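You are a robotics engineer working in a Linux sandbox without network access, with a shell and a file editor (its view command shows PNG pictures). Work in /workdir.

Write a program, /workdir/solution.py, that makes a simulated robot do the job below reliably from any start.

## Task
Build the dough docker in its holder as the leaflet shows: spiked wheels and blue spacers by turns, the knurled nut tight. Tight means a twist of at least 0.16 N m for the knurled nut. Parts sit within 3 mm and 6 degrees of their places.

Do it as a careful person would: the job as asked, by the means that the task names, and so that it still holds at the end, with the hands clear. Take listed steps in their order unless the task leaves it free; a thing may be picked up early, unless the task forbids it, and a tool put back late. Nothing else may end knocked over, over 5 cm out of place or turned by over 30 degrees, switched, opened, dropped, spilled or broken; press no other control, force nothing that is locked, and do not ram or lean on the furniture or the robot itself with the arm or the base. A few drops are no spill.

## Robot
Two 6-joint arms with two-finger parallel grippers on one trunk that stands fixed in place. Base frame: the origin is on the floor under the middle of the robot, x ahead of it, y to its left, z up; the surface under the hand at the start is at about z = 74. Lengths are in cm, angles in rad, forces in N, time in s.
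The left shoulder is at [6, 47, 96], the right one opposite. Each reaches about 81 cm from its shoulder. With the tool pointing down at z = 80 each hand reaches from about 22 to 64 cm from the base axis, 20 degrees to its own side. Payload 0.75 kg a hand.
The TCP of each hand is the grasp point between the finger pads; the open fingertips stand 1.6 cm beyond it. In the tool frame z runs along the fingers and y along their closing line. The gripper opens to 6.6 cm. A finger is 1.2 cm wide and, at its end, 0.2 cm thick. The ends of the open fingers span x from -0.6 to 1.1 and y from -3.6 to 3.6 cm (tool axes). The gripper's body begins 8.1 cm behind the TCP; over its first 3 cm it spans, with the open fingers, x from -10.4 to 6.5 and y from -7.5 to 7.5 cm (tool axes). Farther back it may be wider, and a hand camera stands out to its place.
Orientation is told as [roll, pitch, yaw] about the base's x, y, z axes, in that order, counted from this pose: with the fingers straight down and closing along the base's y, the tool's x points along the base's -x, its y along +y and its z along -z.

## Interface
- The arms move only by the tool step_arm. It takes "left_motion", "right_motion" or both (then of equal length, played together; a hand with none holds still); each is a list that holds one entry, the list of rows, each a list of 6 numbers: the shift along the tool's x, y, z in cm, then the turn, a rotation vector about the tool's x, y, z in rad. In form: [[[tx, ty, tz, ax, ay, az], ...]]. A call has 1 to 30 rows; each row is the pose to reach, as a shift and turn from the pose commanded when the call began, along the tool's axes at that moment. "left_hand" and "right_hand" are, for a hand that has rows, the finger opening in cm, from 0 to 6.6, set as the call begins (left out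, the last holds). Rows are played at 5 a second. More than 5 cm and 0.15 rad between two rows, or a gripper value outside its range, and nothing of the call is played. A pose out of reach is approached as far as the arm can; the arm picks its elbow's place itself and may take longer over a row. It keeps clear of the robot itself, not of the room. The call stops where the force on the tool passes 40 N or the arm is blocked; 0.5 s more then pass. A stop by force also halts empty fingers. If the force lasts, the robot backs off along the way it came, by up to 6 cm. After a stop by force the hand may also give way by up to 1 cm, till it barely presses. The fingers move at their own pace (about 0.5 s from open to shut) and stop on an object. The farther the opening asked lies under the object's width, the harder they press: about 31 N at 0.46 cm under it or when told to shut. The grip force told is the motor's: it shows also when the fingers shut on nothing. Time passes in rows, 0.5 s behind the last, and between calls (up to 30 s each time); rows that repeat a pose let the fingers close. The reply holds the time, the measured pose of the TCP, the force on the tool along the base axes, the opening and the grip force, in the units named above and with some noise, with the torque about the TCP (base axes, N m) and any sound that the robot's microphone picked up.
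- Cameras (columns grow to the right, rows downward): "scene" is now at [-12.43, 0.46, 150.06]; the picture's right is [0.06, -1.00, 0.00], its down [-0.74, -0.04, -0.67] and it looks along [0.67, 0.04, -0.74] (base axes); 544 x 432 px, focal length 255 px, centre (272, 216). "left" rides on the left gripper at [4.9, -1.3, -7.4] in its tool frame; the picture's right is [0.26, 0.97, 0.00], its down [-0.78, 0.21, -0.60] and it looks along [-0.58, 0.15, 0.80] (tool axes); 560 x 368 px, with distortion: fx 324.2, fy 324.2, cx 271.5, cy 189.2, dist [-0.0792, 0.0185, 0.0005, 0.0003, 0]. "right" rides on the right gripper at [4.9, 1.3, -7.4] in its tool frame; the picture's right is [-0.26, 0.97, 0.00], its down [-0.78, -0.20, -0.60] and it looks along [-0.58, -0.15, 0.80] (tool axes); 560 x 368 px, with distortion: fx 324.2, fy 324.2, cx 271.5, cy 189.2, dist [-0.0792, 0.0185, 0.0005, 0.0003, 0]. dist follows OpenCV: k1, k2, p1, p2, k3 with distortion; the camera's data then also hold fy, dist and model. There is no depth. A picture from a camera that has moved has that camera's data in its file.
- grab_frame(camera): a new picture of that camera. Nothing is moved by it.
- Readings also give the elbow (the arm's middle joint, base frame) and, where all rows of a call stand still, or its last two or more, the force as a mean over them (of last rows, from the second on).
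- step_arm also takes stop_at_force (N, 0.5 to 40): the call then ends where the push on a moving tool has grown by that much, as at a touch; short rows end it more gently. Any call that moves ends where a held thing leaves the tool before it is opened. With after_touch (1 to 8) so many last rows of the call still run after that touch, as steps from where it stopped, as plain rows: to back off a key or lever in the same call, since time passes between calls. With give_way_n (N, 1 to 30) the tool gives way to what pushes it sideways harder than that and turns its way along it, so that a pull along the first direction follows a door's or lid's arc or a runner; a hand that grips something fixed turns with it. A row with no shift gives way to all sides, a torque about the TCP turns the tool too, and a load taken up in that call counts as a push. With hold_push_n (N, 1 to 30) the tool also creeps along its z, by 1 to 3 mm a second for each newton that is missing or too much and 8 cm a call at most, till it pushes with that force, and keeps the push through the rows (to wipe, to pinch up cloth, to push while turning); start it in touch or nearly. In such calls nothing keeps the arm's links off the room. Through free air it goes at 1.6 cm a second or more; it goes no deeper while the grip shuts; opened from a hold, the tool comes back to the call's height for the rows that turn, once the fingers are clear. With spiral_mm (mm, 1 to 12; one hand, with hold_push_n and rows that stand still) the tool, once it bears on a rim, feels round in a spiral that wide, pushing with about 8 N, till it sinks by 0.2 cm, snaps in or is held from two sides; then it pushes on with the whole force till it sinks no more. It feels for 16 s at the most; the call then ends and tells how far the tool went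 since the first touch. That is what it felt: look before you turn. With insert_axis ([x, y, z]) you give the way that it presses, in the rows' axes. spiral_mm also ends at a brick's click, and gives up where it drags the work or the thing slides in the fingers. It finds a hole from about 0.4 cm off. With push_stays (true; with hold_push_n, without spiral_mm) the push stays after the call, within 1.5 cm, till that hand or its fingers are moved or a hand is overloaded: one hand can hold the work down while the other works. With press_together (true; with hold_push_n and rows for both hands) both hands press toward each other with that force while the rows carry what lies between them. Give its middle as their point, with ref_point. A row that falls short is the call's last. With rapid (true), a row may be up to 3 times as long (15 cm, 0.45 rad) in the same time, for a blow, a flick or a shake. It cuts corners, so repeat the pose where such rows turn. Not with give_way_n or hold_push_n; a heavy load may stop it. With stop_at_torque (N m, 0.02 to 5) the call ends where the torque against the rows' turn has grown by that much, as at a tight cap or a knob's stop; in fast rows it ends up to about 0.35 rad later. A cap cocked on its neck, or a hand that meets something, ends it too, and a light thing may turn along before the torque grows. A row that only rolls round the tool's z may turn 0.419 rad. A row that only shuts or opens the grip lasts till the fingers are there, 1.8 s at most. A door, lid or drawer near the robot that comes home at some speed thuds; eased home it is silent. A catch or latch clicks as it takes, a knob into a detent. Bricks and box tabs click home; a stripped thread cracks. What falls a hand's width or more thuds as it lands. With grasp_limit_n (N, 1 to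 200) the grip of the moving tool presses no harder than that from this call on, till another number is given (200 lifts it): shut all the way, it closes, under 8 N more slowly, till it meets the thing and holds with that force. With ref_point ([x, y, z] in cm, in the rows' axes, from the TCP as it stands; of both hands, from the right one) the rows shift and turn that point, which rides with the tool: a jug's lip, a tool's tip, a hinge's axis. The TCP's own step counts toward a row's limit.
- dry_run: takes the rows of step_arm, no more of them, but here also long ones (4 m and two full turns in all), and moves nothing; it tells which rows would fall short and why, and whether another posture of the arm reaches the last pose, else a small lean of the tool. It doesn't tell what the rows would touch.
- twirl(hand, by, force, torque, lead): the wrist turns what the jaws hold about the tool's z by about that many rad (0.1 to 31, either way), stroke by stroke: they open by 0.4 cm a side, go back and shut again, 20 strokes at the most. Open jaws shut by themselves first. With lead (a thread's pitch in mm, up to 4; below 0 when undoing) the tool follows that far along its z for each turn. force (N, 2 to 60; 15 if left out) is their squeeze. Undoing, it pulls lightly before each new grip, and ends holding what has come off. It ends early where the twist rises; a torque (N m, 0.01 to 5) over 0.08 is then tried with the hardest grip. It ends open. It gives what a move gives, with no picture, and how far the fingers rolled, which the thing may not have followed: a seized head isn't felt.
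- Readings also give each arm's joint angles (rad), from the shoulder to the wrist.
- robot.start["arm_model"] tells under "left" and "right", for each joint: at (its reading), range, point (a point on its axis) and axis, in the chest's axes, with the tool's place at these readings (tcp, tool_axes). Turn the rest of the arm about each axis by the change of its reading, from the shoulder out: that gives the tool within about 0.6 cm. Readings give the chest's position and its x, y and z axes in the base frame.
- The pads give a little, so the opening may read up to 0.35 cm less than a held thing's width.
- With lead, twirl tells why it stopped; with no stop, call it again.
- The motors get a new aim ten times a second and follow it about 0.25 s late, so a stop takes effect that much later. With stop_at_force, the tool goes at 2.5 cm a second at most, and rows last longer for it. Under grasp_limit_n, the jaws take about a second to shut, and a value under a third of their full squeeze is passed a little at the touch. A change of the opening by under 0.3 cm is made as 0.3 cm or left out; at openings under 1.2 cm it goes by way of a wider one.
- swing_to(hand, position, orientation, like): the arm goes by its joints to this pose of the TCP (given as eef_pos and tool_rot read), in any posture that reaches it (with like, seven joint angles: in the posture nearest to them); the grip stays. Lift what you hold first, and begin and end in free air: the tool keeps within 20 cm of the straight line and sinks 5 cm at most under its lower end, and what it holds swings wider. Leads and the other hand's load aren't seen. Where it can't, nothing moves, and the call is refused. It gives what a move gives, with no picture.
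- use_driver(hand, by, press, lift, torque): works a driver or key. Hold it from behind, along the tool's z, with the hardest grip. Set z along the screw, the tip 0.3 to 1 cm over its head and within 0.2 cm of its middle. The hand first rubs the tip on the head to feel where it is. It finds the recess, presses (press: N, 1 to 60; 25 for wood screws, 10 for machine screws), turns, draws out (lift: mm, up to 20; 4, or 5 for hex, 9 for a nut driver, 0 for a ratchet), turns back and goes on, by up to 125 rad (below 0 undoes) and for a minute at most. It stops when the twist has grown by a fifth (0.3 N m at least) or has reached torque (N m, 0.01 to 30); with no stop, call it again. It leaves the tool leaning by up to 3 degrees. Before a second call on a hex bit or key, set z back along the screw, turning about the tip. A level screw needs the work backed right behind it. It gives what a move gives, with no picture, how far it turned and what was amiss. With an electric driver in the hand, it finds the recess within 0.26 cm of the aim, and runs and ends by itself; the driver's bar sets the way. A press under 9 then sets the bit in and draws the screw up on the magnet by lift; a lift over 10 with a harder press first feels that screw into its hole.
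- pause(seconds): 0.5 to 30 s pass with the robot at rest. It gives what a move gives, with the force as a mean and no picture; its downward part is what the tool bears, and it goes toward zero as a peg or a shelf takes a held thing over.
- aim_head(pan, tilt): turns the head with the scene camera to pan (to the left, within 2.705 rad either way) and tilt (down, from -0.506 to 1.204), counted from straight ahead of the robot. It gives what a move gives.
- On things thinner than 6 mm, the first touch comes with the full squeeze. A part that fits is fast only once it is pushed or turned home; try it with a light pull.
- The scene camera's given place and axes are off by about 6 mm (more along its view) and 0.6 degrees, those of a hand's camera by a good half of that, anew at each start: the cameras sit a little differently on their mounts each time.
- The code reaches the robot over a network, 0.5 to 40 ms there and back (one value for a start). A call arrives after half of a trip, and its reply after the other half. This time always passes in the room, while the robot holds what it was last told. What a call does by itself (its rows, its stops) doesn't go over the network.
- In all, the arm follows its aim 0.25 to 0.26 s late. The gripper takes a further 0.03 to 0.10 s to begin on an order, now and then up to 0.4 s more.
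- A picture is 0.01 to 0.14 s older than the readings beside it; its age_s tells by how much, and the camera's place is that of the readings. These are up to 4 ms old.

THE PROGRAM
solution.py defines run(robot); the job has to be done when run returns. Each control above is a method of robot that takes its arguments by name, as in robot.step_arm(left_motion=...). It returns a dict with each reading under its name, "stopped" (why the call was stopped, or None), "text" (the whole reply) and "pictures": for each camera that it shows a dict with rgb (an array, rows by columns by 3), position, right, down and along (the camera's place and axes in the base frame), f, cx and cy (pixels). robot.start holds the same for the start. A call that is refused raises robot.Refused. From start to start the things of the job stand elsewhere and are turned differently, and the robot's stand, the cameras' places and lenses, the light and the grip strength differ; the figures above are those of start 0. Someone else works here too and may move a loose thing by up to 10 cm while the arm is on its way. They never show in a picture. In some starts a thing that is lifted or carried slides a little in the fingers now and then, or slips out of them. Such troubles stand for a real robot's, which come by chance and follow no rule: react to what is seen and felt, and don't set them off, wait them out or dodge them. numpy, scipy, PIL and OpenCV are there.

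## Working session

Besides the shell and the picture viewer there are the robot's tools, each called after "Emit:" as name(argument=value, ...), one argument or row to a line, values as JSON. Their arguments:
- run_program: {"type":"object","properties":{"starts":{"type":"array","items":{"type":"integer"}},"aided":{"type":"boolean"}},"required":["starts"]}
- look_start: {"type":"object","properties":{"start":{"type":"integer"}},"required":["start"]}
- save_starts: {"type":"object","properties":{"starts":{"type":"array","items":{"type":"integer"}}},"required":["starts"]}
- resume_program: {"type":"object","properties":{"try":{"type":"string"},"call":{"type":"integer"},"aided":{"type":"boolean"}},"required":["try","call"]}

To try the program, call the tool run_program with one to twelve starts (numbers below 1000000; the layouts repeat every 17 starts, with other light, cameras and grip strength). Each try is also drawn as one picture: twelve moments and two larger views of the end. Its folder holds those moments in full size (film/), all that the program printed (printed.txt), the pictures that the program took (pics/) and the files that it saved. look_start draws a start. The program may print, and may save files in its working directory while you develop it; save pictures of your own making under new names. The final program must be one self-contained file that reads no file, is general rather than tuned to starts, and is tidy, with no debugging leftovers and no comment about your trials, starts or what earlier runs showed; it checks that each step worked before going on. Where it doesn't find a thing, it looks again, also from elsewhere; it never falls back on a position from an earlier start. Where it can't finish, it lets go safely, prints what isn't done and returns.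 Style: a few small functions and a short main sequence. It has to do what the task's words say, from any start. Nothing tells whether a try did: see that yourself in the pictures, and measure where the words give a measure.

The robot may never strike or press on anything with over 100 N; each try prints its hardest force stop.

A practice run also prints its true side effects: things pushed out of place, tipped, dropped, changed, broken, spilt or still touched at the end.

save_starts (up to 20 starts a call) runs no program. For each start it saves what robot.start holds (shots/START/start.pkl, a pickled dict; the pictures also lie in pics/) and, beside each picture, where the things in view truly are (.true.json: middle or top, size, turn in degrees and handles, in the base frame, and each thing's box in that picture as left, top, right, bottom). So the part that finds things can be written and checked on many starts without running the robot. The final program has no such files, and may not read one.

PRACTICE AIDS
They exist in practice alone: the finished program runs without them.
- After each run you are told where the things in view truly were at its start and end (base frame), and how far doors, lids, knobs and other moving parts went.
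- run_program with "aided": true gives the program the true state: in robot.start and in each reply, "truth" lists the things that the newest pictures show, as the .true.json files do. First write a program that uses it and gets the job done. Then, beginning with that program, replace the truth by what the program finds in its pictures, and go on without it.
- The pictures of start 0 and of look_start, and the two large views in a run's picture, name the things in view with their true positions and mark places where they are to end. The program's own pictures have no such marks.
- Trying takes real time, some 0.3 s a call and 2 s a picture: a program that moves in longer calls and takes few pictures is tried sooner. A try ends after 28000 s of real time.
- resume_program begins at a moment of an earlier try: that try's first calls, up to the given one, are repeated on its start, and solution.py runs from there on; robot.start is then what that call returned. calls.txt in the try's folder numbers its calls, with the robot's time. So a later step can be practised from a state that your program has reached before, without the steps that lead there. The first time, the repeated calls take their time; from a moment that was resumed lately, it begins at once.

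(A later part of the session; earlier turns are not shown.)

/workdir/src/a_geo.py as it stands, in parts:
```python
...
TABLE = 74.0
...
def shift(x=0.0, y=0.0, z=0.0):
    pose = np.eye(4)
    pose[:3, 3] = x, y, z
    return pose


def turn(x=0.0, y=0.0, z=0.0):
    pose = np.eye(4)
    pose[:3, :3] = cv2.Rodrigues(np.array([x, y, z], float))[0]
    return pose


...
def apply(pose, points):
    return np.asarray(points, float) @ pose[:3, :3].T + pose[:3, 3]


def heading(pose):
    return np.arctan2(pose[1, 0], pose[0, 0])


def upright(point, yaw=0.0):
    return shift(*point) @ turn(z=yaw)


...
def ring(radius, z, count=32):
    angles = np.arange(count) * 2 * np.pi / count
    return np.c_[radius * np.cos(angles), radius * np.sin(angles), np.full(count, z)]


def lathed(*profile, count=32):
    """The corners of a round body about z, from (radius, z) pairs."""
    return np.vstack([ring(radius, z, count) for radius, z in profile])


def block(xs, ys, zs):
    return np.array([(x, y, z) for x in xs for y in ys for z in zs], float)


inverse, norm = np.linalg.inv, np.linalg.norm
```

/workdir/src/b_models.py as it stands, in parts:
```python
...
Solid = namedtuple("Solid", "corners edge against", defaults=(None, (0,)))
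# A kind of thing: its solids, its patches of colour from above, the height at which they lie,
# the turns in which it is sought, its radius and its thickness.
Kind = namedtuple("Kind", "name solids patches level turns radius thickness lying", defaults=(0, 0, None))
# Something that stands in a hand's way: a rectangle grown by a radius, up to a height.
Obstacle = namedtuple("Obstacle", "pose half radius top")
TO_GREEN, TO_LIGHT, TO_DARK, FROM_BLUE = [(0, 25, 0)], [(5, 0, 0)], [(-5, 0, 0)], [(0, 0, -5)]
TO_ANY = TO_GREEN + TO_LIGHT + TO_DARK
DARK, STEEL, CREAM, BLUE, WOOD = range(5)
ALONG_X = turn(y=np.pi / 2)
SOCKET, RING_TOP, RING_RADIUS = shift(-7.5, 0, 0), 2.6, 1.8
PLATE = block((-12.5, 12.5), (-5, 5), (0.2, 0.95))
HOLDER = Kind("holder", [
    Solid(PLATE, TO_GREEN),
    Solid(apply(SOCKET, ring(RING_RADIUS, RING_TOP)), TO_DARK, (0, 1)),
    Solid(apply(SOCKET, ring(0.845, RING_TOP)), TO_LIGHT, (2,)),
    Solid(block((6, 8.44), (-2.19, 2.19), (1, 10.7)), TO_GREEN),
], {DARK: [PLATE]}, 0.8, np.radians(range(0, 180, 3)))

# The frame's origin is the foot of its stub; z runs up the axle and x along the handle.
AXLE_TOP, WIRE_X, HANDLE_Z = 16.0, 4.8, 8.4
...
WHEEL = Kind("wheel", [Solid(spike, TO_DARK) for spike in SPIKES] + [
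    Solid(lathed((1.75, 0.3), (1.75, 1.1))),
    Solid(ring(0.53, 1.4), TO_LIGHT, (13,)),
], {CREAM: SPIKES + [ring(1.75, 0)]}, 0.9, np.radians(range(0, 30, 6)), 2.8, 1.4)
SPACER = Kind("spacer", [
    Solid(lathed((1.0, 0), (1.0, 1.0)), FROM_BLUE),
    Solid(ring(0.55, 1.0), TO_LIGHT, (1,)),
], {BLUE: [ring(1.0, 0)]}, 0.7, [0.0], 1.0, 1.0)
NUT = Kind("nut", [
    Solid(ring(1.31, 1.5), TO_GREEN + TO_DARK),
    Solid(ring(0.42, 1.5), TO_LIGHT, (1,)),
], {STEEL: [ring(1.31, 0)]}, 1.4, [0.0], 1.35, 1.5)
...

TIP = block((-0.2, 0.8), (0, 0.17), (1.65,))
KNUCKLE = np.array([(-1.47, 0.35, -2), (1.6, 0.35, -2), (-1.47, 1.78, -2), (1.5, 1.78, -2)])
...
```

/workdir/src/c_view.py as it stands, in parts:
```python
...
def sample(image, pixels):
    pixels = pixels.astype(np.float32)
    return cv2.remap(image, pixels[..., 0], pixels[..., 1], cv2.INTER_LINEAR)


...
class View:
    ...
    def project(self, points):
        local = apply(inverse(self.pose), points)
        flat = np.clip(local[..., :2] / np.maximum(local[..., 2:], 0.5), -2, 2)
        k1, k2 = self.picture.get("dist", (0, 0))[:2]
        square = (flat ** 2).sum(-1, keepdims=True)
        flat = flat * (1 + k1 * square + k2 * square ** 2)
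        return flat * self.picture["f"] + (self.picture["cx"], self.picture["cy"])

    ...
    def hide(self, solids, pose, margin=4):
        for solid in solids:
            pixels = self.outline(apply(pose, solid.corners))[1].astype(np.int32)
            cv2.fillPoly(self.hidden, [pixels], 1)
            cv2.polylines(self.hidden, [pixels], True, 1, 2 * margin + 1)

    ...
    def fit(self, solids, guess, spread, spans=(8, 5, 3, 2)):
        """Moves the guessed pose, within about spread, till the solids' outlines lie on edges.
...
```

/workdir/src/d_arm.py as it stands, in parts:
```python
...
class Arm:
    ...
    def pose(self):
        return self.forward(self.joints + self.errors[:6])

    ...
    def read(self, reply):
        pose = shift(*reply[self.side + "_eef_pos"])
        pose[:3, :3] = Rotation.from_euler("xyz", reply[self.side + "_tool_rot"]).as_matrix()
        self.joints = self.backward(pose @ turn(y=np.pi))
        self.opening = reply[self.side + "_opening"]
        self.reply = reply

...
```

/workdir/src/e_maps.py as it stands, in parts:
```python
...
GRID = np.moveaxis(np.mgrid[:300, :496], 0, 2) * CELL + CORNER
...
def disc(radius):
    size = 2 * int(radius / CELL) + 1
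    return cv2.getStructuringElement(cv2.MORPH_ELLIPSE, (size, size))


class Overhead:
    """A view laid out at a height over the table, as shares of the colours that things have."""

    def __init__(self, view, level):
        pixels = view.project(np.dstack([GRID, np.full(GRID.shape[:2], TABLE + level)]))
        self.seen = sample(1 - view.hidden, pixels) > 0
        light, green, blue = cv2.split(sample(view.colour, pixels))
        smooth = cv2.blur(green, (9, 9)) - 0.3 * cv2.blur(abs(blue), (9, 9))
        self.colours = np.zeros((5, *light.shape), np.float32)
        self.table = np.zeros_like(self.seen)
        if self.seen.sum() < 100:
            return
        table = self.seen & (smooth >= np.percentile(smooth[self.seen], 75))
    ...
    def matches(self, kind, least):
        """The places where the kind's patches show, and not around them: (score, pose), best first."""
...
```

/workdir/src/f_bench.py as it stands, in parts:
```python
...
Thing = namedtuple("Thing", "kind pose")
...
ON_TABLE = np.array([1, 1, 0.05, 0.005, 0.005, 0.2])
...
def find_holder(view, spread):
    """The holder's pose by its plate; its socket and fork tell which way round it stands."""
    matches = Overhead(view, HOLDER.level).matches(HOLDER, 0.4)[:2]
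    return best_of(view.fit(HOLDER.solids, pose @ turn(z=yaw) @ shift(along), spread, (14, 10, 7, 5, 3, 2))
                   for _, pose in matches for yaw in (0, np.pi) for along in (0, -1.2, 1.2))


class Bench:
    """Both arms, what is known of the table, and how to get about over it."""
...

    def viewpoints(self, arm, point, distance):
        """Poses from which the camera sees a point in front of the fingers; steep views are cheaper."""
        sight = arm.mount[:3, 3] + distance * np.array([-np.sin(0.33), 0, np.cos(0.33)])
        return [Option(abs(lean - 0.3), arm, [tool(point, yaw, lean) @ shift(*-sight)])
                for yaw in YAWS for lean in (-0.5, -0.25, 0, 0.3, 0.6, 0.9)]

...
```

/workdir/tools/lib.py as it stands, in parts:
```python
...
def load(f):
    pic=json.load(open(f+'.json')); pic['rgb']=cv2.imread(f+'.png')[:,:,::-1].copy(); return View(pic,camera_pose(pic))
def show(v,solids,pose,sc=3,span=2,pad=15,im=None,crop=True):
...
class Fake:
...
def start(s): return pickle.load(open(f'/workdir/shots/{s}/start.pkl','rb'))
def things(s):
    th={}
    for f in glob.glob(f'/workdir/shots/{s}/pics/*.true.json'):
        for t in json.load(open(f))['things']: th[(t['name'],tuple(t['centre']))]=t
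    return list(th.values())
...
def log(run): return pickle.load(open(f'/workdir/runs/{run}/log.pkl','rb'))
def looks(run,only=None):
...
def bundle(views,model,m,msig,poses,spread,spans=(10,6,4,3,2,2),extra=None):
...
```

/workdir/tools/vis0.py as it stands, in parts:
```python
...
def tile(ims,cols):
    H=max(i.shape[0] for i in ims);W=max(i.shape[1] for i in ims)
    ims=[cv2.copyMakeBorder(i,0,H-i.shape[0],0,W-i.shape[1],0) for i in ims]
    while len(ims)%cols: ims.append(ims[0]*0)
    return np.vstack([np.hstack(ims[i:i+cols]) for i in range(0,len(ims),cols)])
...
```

View /workdir/v/a.png

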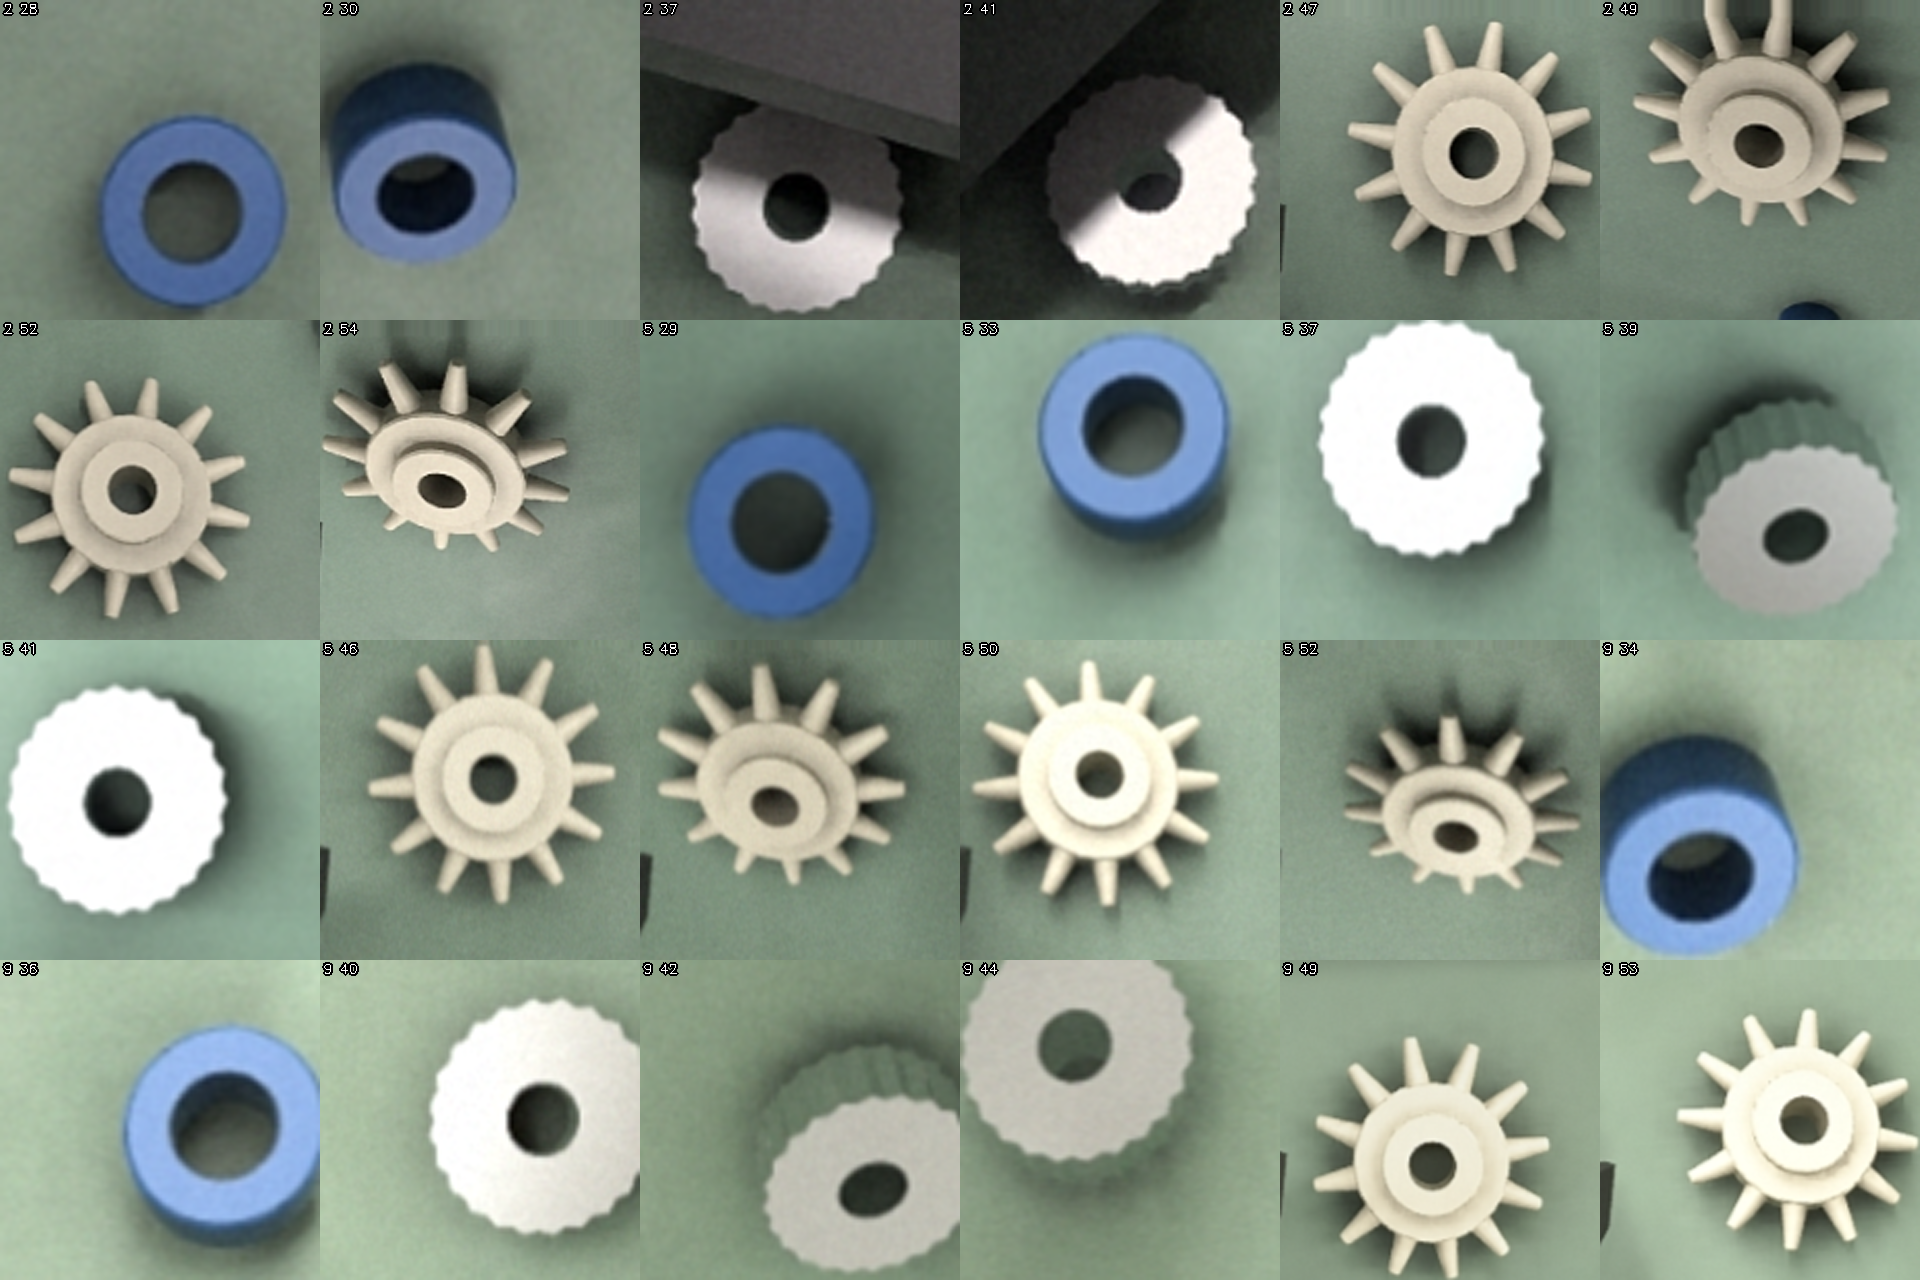

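```bash
cd /workdir; cat > /tmp/f4.py <<'E'
exec(open('/workdir/tools/lib.py').read())
def wheel(m):
    r0,r1,rd,zd,rh,ro=m
    S=[apply(shift(z=0.7)@turn(z=k*np.pi/6)@ALONG_X,lathed((r0,rd),(r1,ro),count=8)) for k in range(12)]
    return [Solid(s,TO_DARK) for s in S]+[Solid(lathed((rd,.7-zd),(rd,.7+zd)),TO_DARK),Solid(ring(rh,1.4),TO_LIGHT,(13,))]
def spacer(m): return [Solid(lathed((m[0],0),(m[0],m[2])),FROM_BLUE),Solid(ring(m[1],m[2]),TO_LIGHT,(1,))]
def nut(m): return [Solid(ring(m[0],1.5),TO_GREEN+TO_DARK),Solid(ring(m[1],1.5),TO_LIGHT,(1,))]
ims=[]
for kind,model,m,sig,sets in ((WHEEL,wheel,[.26,.11,1.75,.4,.53,2.8],[.1,.1,.2,.2,.2,.003],(('012_start2',(47,49,52,54)),('012_start5',(46,48,50,52)),('012_start9',(49,51,53,55)))),
   (SPACER,spacer,[1,.55,1],[.003,.1,.1],(('012_start2',(28,30,32,35)),('012_start5',(29,31,33,35)),('012_start9',(32,34,36,38)))),
   (NUT,nut,[1.31,.42],[.003,.1],(('012_start2',(37,39,41,44)),('012_start5',(37,39,41,43)),('012_start9',(40,42,44,46))))):
    V=[];P=[]
    for run,ns in sets:
        for n,v in looks(run,ns).items():
            t=min([t for t in v.truth if kind.name in t['name'].split()[-1]],key=lambda t:norm(v.project(np.array(t['centre']))-(255,90)),default=None)
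            if t is None: continue
            M=[x for x in Overhead(v,kind.level).matches(kind,.2) if norm(x[1][:2,3]-t['centre'][:2])<2]
            if not M: print(run,n,'none'); continue
            f=v.fit(kind.solids,M[0][1],[1,1,1,.01,.01,.2])
            print(kind.name,run,n,round(float(M[0][0]),2),round(f.support,2),f.pose[:3,3]-[*t['centre'][:2],74],round((np.degrees(heading(f.pose))-t['yaw'])%30))
            if f.support>.6: V.append(v);P.append(f.pose)
    m,P=bundle(V,model,m,sig,P,[1,1,1,.01,.01,.1],(3,2))
    ims+=[cv2.resize(show(v,model(m),p,4),(320,320)) for v,p in list(zip(V,P))[:6]]
cv2.imwrite('/workdir/v/a.png',tile(ims,6))
E
python3 /tmp/f4.py
```

```text
wheel 012_start2 47 0.71 0.99 [ 0.752 -0.083 -0.352] 29
wheel 012_start2 49 0.7 0.73 [ 0.55   0.097 -0.377] 29
wheel 012_start2 52 0.7 0.99 [ 0.684  0.101 -0.492] 29
wheel 012_start2 54 0.61 0.62 [ 0.778  0.389 -0.375] 30
wheel 012_start5 46 0.75 0.96 [-0.436  0.331 -0.259] 2
wheel 012_start5 48 0.76 0.98 [-0.485  0.143 -0.2  ] 2
wheel 012_start5 50 0.74 0.96 [-0.456  0.486 -0.285] 2
wheel 012_start5 52 0.65 0.67 [-0.406  0.772 -0.19 ] 2
wheel 012_start9 49 0.74 1.0 [ 1.005 -0.214 -0.415] 1
wheel 012_start9 51 0.74 0.98 [ 0.802 -0.373 -0.354] 1
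wheel 012_start9 53 0.74 0.99 [ 0.922 -0.347 -0.393] 1
wheel 012_start9 55 0.65 0.63 [ 0.987 -0.042 -0.279] 1
3 0.19 [0.287 0.134 1.811 0.357 0.539 2.801]
2 0.18 [0.287 0.139 1.816 0.355 0.54  2.8  ]
sd [0.002 0.002 0.003 0.006 0.002 0.001]
spacer 012_start2 28 0.62 0.96 [ 0.679  0.066 -0.548] 15
spacer 012_start2 30 0.85 0.96 [ 0.61   0.289 -0.304] 18
spacer 012_start2 32 0.67 0.91 [0.607 0.098 0.007] 16
spacer 012_start2 35 0.9 1.0 [ 0.345 -0.014 -0.505] 15
spacer 012_start5 29 0.67 1.0 [-0.063  0.501 -0.513] 9
spacer 012_start5 31 0.89 0.96 [ 0.128  0.442 -0.207] 7
spacer 012_start5 33 0.67 0.9 [ 0.042  0.495 -0.159] 7
spacer 012_start5 35 0.9 1.0 [-0.115  0.216 -0.235] 9
spacer 012_start9 32 0.71 1.0 [0.759 0.001 0.247] 30
spacer 012_start9 34 0.9 0.98 [0.782 0.138 0.327] 1
spacer 012_start9 36 0.73 0.87 [ 0.709 -0.009 -0.127] 30
spacer 012_start9 38 0.95 0.96 [0.918 0.005 0.37 ] 28
3 0.24 [1.    0.548 0.998]
2 0.24 [1.    0.548 1.   ]
sd [0.001 0.002 0.008]
nut 012_start2 37 0.41 0.84 [ 0.557  0.119 -0.079] 11
nut 012_start2 39 0.68 0.72 [ 0.565  0.155 -0.145] 12
nut 012_start2 41 0.72 0.93 [ 0.619  0.015 -0.072] 12
nut 012_start2 44 0.58 0.79 [ 0.537  0.037 -0.189] 11
nut 012_start5 37 0.85 0.99 [-0.11   0.422  0.27 ] 14
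nut 012_start5 39 0.78 1.0 [-0.081  0.432  0.088] 16
nut 012_start5 41 0.86 0.99 [-0.193  0.488  0.245] 13
nut 012_start5 43 0.88 1.0 [-0.045  0.287  0.205] 14
nut 012_start9 40 0.86 1.0 [ 0.619 -0.339  0.676] 22
nut 012_start9 42 0.85 1.0 [ 0.664 -0.199  0.626] 23
nut 012_start9 44 0.87 1.0 [ 0.612 -0.137  0.539] 21
nut 012_start9 46 0.87 1.0 [ 0.629 -0.561  0.585] 21
3 0.28 [1.31  0.416]
2 0.27 [1.31  0.416]
sd [0.001 0.002]
```

View /workdir/v/a.png

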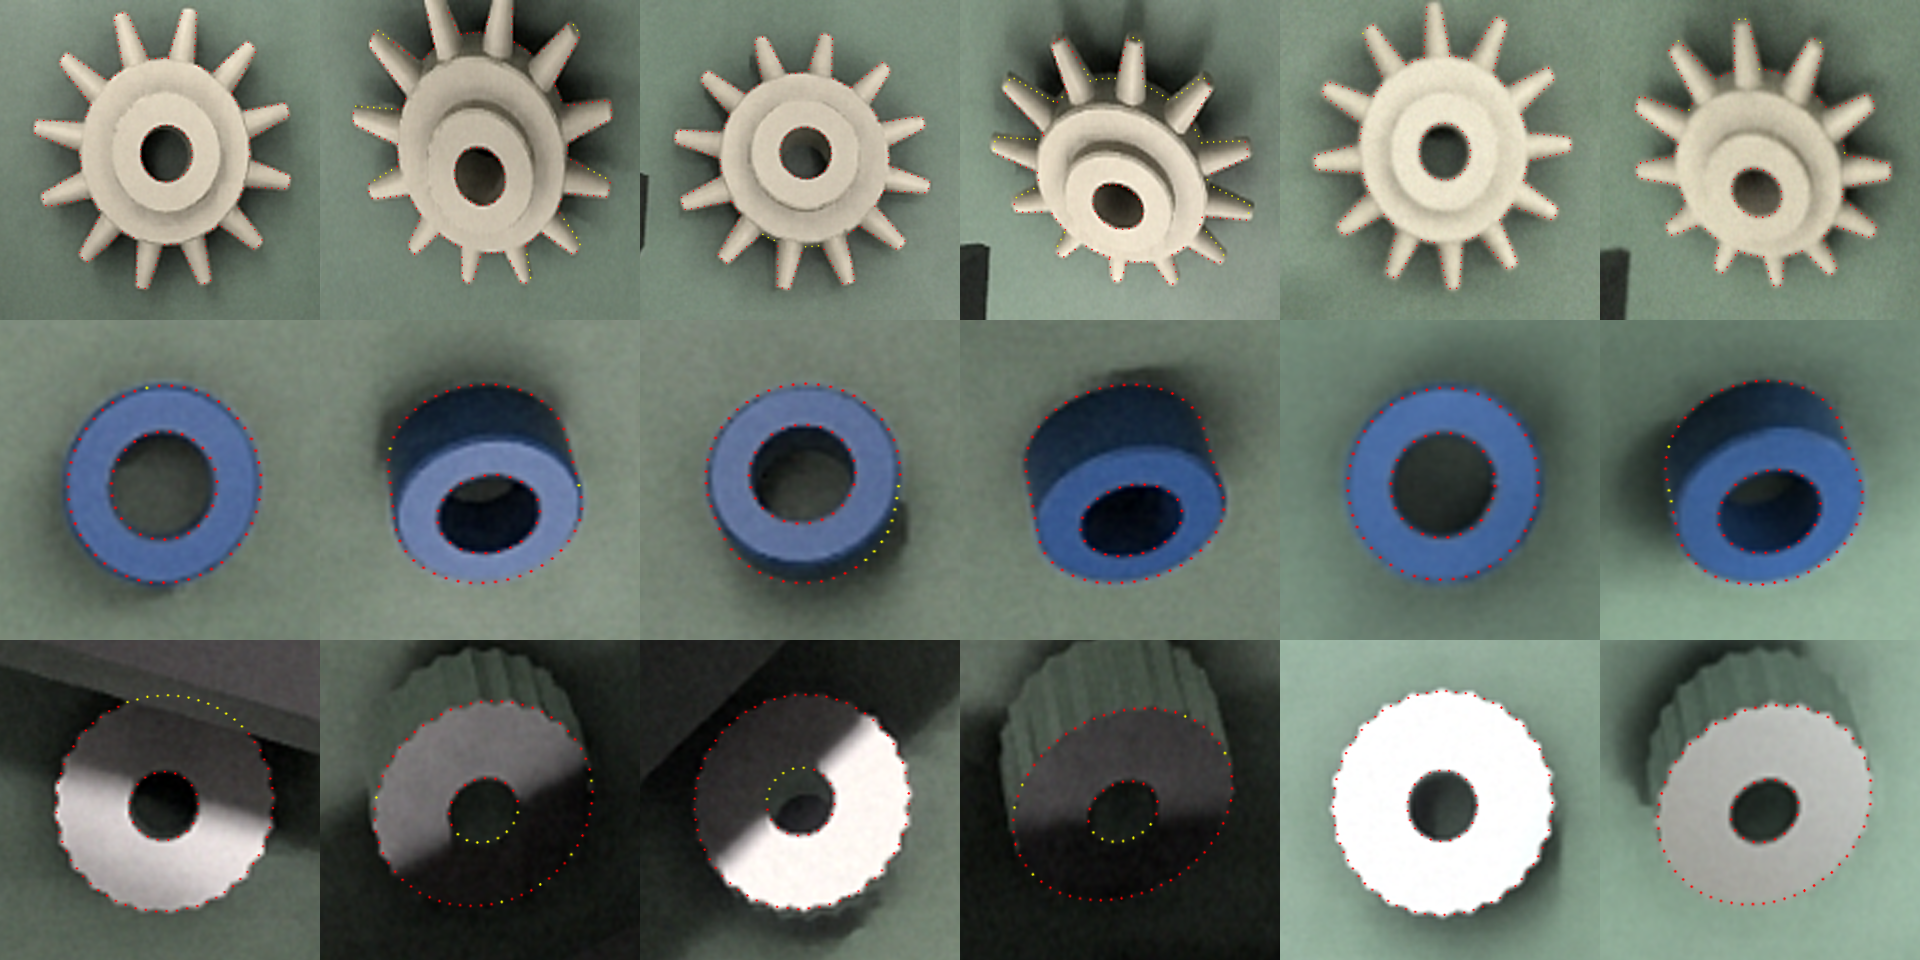

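```bash
cd /workdir; python3 - <<'E'
s=open('/workdir/src/b_models.py').read()
a=s.index("# A kind of thing"); b=s.index("# Something that stands")
s=s[:a]+'''# A kind of thing: its solids, its patches of colour from above, the turns in which it is sought,
# its radius and thickness if it is round, and the frame's own pose if it is a lying frame.
Kind = namedtuple("Kind", "name solids patches turns radius thickness lying", defaults=(0, 0, None))
'''+s[b:]
s=s.replace("{DARK: [PLATE]}, 0.8, ","{DARK: [PLATE]}, ")
a=s.index("# The frame's origin"); b=s.index("TIP = block")
s=s[:a]+'''# The frame's origin is its threaded tip; z runs up the axle and x along the handle.
FOOT, COLLAR, THREAD, WIRE_X, HANDLE_Z = -16.0, -12.75, -1.4, 5.0, -7.14
SEAT = SOCKET @ shift(z=17.2)
FRAME_SOLIDS = [
    Solid(lathed((0.62, FOOT), (0.72, FOOT + 0.15), (0.72, -14.6)), TO_ANY),
    Solid(apply(shift(z=-13.7) @ ALONG_X, lathed((0.31, 0.9), (0.31, WIRE_X - 0.9))), TO_ANY),
    Solid(lathed((0.92, -14.6), (0.92, COLLAR)), TO_ANY),
    Solid(apply(shift(x=WIRE_X), lathed((0.31, -12.8), (0.31, HANDLE_Z - 0.9))), TO_ANY),
    Solid(apply(shift(z=HANDLE_Z) @ ALONG_X, lathed((0.31, WIRE_X + 0.9), (0.31, 8))), TO_ANY),
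    Solid(lathed((0.42, COLLAR), (0.42, THREAD)), TO_ANY),
    Solid(lathed((0.36, THREAD), (0.36, -0.1), (0.28, 0)), TO_ANY),
    Solid(apply(shift(z=HANDLE_Z) @ ALONG_X, lathed((0.9, 8.03), (1.32, 9.3), (1.32, 18.6), (0.9, 19.2))), [(0, 0, 3)]),
]
FRAME_BALLS = np.array([(0, 0, z, 1.2) for z in range(-15, 0, 3)] + [(4.5, 0, -13, 1.2)]
                       + [(x, 0, HANDLE_Z, 1.7) for x in range(6, 20, 3)])


def lying_frame(side):
    """The frame lying on one side or the other, about its middle."""
    lying = shift(-8, -8 * side, 1.48) @ turn(x=side * (np.pi / 2 - 0.025))
    solids = [Solid(apply(lying, solid.corners), TO_GREEN) for solid in FRAME_SOLIDS]
    patches = {STEEL: [solid.corners for solid in solids[:-1]], WOOD: [solids[-1].corners]}
    return Kind("frame", solids, patches, np.radians(range(0, 360, 4)), lying=lying)


LYING_FRAMES = [lying_frame(1), lying_frame(-1)]

SPIKES = [apply(shift(z=0.7) @ turn(z=k * np.pi / 6) @ ALONG_X, lathed((0.28, 1.8), (0.135, 2.78), count=8))
          for k in range(12)]
WHEEL = Kind("wheel", [Solid(spike, TO_DARK) for spike in SPIKES] + [
    Solid(lathed((1.8, 0.35), (1.8, 1.05)), TO_DARK),
    Solid(ring(0.54, 1.4), TO_LIGHT, (13,)),
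], {CREAM: SPIKES + [ring(1.8, 0)]}, np.radians(range(0, 30, 6)), 2.8, 1.4)
SPACER = Kind("spacer", [
    Solid(lathed((1.0, 0), (1.0, 1.0)), FROM_BLUE),
    Solid(ring(0.55, 1.0), TO_LIGHT, (1,)),
], {BLUE: [ring(1.0, 0)]}, [0.0], 1.0, 1.0)
NUT = Kind("nut", [
    Solid(ring(1.3, 1.5), TO_GREEN + TO_DARK),
    Solid(ring(0.415, 1.5), TO_LIGHT, (1,)),
], {STEEL: [ring(1.3, 0)]}, [0.0], 1.35, 1.5)
STACK = [WHEEL, SPACER] * 4 + [WHEEL]

'''+s[b:]
open('/workdir/src/b_models.py','w').write(s)
s=open('/workdir/src/e_maps.py').read()
s=s.replace('''    """A view laid out at a height over the table, as shares of the colours that things have."""

    def __init__(self, view, level):
        pixels = view.project(np.dstack([GRID, np.full(GRID.shape[:2], TABLE + level)]))''','''    """A view laid out just over the table, as shares of the colours that things have."""

    def __init__(self, view):
        pixels = view.project(np.dstack([GRID, np.full(GRID.shape[:2], TABLE + 1)]))''')
open('/workdir/src/e_maps.py','w').write(s)
s=open('/workdir/src/f_bench.py').read()
s=s.replace("Overhead(view, HOLDER.level)","Overhead(view)")
open('/workdir/src/f_bench.py','w').write(s)
E
cat > /tmp/f5.py <<'E'
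exec(open('/workdir/tools/lib.py').read())
ims=[]
for run in ('012_start2','012_start5','012_start9'):
    L=log(run); pic=[e for e in L if e[0]=='fit' and e[2]=='scene'][0]
    f=sorted(glob.glob(f'/workdir/runs/{run}/pics/*_scene.png'))[-1][:-4]; v=load(f); o=Overhead(v)
    px=v.project(np.dstack([GRID,np.full(GRID.shape[:2],75.)])); im=sample(v.picture['rgb'],px)[:,:,::-1]
    light=sample(v.colour,px)[...,0]
    wide=cv2.morphologyEx(np.uint8(o.seen&~o.table&(light>np.median(light[o.table])-0.1)&(GRID[...,0]>45)),cv2.MORPH_CLOSE,disc(1))
    ims+= [im[::-1,::-1],np.dstack([o.table*255,wide*255,o.colours[DARK]*255]).astype(np.uint8)[::-1,::-1],cv2.resize(v.picture['rgb'][:,:,::-1],(378,300))]
cv2.imwrite('/workdir/v/a.png',tile(ims,3))
E
python3 /tmp/f5.py
```

```text
(no output)
```

View /workdir/v/a.png

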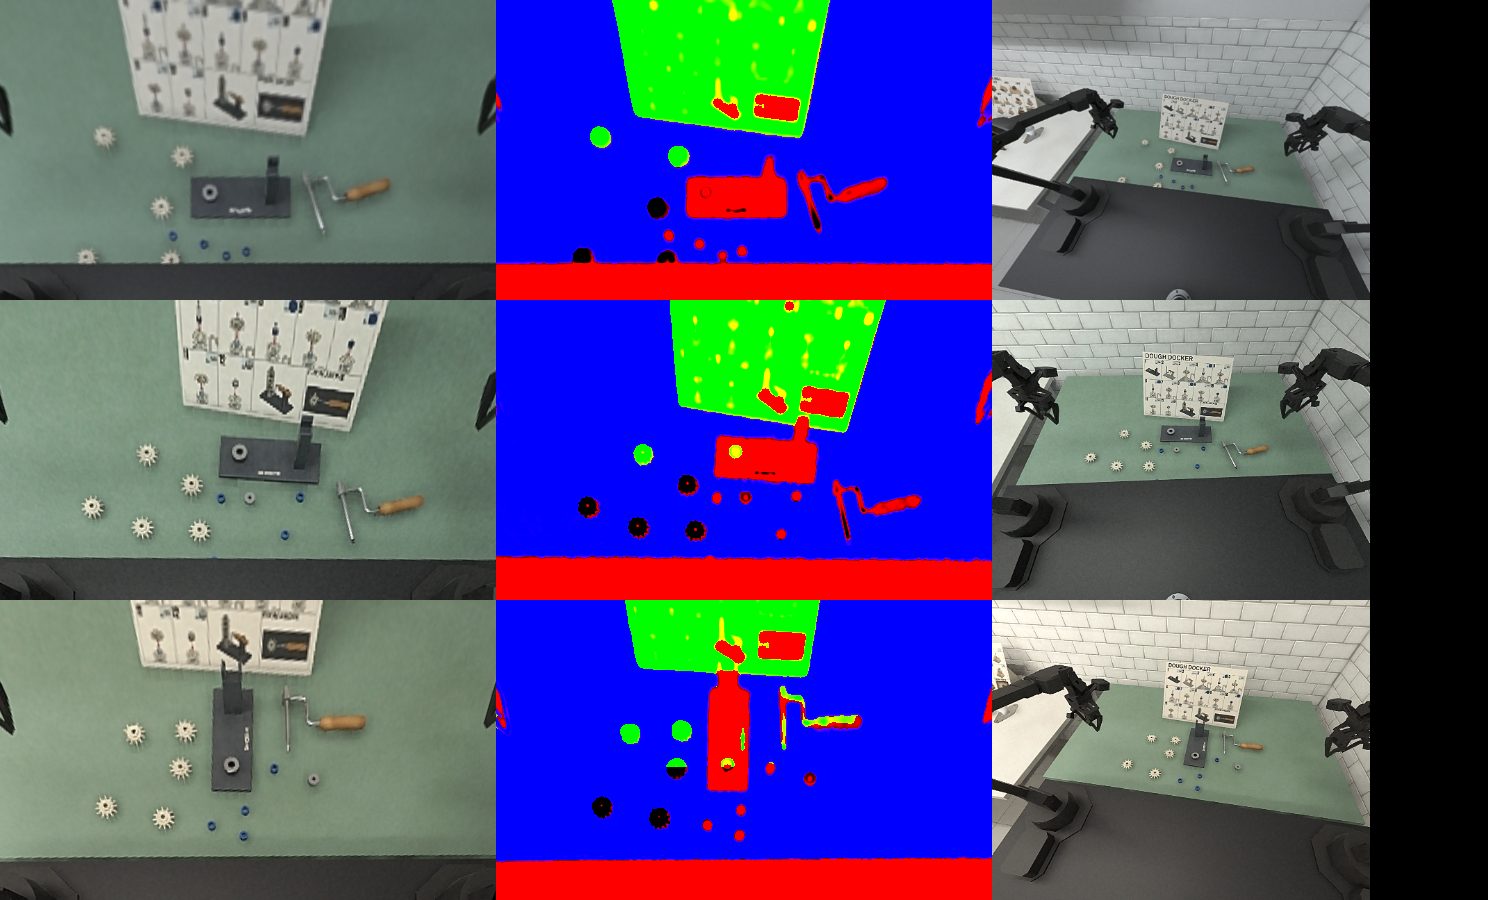

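```bash
cd /workdir; python3 - <<'E'
s=open('/workdir/src/f_bench.py').read()
s=s.replace('''    def viewpoints(self''','''    def hide_known(self, view):
        """Marks what the robot, the holder and the work in it hide in a view."""
        view.hide([Solid(block((15, 17.5), (y, y + 10), (TABLE + 3, 83.5))) for y in range(-70, 70, 10)], np.eye(4))
        view.hide(HOLDER.solids, self.holder.pose)
        if self.built:
            view.hide(FRAME_SOLIDS + [Solid(lathed((2.8, COLLAR), (2.8, 0)))], self.holder.pose @ SEAT)

    def viewpoints(self''')
open('/workdir/src/f_bench.py','w').write(s)
E
cat > /tmp/f6.py <<'E'
exec(open('/workdir/tools/lib.py').read())
import collections
R=collections.defaultdict(list)
def test(tag,name,v,s):
    T=things(s)+getattr(v,'truth',[])+EXTRA.get(s,[]); h=[t for t in T if 'holder' in t['name']][0]
    b=Bench(Fake(start(s))); b.holder=Thing(HOLDER,upright((*h['centre'][:2],TABLE),np.radians(h['yaw']))); b.hide_known(v)
    o=Overhead(v); c=v.pose[:3,3]
    for kind in (WHEEL,SPACER,NUT):
        for sc,p in o.matches(kind,.25)[:12]:
            if p[0,3]>(70 if p[1,3]>28 else 55) or p[0,3]<17.5 or abs(p[1,3])>50: continue
            f=v.fit(kind.solids,p,ON_TABLE,(5,3,2) if tag=='hand' else (2,2))
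            t=min(T,key=lambda t:norm(t['centre'][:2]-p[:2,3])); d=norm(t['centre'][:2]-p[:2,3])
            ok=d<2 and kind.name==t['name'].split()[-1]
            ringm=cv2.dilate(np.uint8(norm(GRID-p[:2,3],axis=2)<kind.radius+.7),disc(.6))>(norm(GRID-p[:2,3],axis=2)<kind.radius+.7)
            R[tag,kind.name,ok].append((round(float(sc),2),round(f.support,2),round(o.table[ringm].mean(),2),round(norm(p[:3,3]-c)),name,t['name'].split()[-1] if d<4 else '-'))
EXTRA={}
for s in (2,5,9):
    Ls=looks(f'012_start{s}'); EXTRA[s]=sum([v.truth for v in Ls.values()],[])
    for n,v in Ls.items(): test('hand',f'{s}/{n}',v,s)
    test('head',f'r{s}',load(sorted(glob.glob(f'/workdir/runs/012_start{s}/pics/*_scene.png'))[-1][:-4]),s)
for s in range(17): test('head',s,load(f'/workdir/shots/{s}/pics/000_scene'),s)
for k,v in sorted(R.items()):
    a=np.array([x[:3] for x in v]); print(k,len(v),'pct',*[np.percentile(a[:,i],[0,10,50,90,100]).round(2) for i in range(3)])
    if not k[2]: print('   ',[tuple(map(str,x)) for x in sorted(v,key=lambda x:-x[0]-x[1]-x[2])[:5]])
E
python3 /tmp/f6.py
```

```text
('hand', 'nut', False) 313 pct [0.25 0.32 0.47 0.65 0.92] [0.   0.   0.   0.36 1.  ] [0.   0.19 0.49 0.78 1.  ]
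    [('0.92', '1.0', '1.0', '33', '5/9', 'nut'), ('0.92', '0.98', '1.0', '32', '5/12', 'nut'), ('0.9', '0.77', '1.0', '36', '9/38', '-'), ('0.68', '0.38', '0.82', '39', '5/12', '-'), ('0.63', '0.36', '0.85', '30', '5/35', '-')]
('hand', 'nut', True) 32 pct [0.36 0.37 0.85 0.91 0.93] [0.   0.18 0.82 1.   1.  ] [0.48 0.58 0.98 1.   1.  ]
('hand', 'spacer', np.False_) 15 pct [0.3  0.53 0.86 0.95 0.95] [0.   0.16 0.96 1.   1.  ] [0.35 0.5  0.98 1.   1.  ]
    [('0.93', '1.0', '1.0', '36', '2/11', 'spacer'), ('0.95', '0.97', '1.0', '37', '5/9', 'spacer'), ('0.95', '0.97', '1.0', '36', '9/17', 'spacer'), ('0.94', '0.94', '0.99', '38', '5/9', 'spacer'), ('0.86', '1.0', '1.0', '35', '5/12', 'spacer')]
('hand', 'spacer', True) 131 pct [0.29 0.3  0.77 0.9  0.95] [0.   0.13 0.94 1.   1.  ] [0.27 0.44 0.85 1.   1.  ]
('hand', 'wheel', np.False_) 188 pct [0.26 0.26 0.33 0.61 0.76] [0.   0.   0.06 0.47 0.98] [0.   0.21 0.66 1.   1.  ]
    [('0.74', '0.95', '1.0', '35', '5/2', 'wheel'), ('0.72', '0.97', '1.0', '34', '5/9', 'wheel'), ('0.68', '0.98', '1.0', '36', '9/17', 'wheel'), ('0.72', '0.93', '1.0', '37', '5/9', 'wheel'), ('0.68', '0.92', '1.0', '43', '9/2', 'wheel')]
('hand', 'wheel', True) 69 pct [0.32 0.47 0.63 0.72 0.77] [0.   0.41 0.91 0.98 1.  ] [0.28 0.56 0.82 1.   1.  ]
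('head', 'nut', np.False_) 23 pct [0.56 0.57 0.6  0.7  0.95] [0. 0. 0. 0. 0.] [0.33 0.39 0.66 0.86 1.  ]
    [('0.95', '0.0', '1.0', '94', '0', 'nut'), ('0.69', '0.0', '0.84', '95', 'r5', '-'), ('0.59', '0.0', '0.87', '89', '2', '-'), ('0.57', '0.0', '0.87', '90', 'r2', '-'), ('0.66', '0.0', '0.78', '95', '5', '-')]
('head', 'nut', True) 14 pct [0.6  0.86 0.92 0.97 0.97] [0.   0.   0.   0.85 0.89] [0.62 0.69 1.   1.   1.  ]
('head', 'spacer', np.False_) 24 pct [0.48 0.55 0.77 0.88 0.92] [0. 0. 0. 0. 0.] [0.58 0.96 1.   1.   1.  ]
    [('0.92', '0.0', '1.0', '88', '8', '-'), ('0.89', '0.0', '1.0', '94', '0', 'spacer'), ('0.89', '0.0', '1.0', '88', '16', '-'), ('0.85', '0.0', '1.0', '95', '0', 'spacer'), ('0.84', '0.0', '1.0', '88', '8', '-')]
('head', 'spacer', True) 52 pct [0.3  0.41 0.81 0.89 0.93] [0. 0. 0. 0. 0.] [0.54 0.62 1.   1.   1.  ]
('head', 'wheel', np.False_) 8 pct [0.52 0.53 0.65 0.8  0.81] [0.   0.   0.36 0.54 0.58] [0.07 0.15 0.76 1.   1.  ]
    [('0.79', '0.52', '1.0', '108', '0', 'wheel'), ('0.7', '0.58', '1.0', '100', '0', 'wheel'), ('0.81', '0.44', '1.0', '117', '0', 'wheel'), ('0.68', '0.42', '1.0', '99', '0', 'wheel'), ('0.53', '0.29', '0.52', '102', 'r2', '-')]
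('head', 'wheel', True) 84 pct [0.64 0.73 0.79 0.83 0.87] [0.   0.37 0.53 0.69 0.74] [0.65 0.99 1.   1.   1.  ]
```

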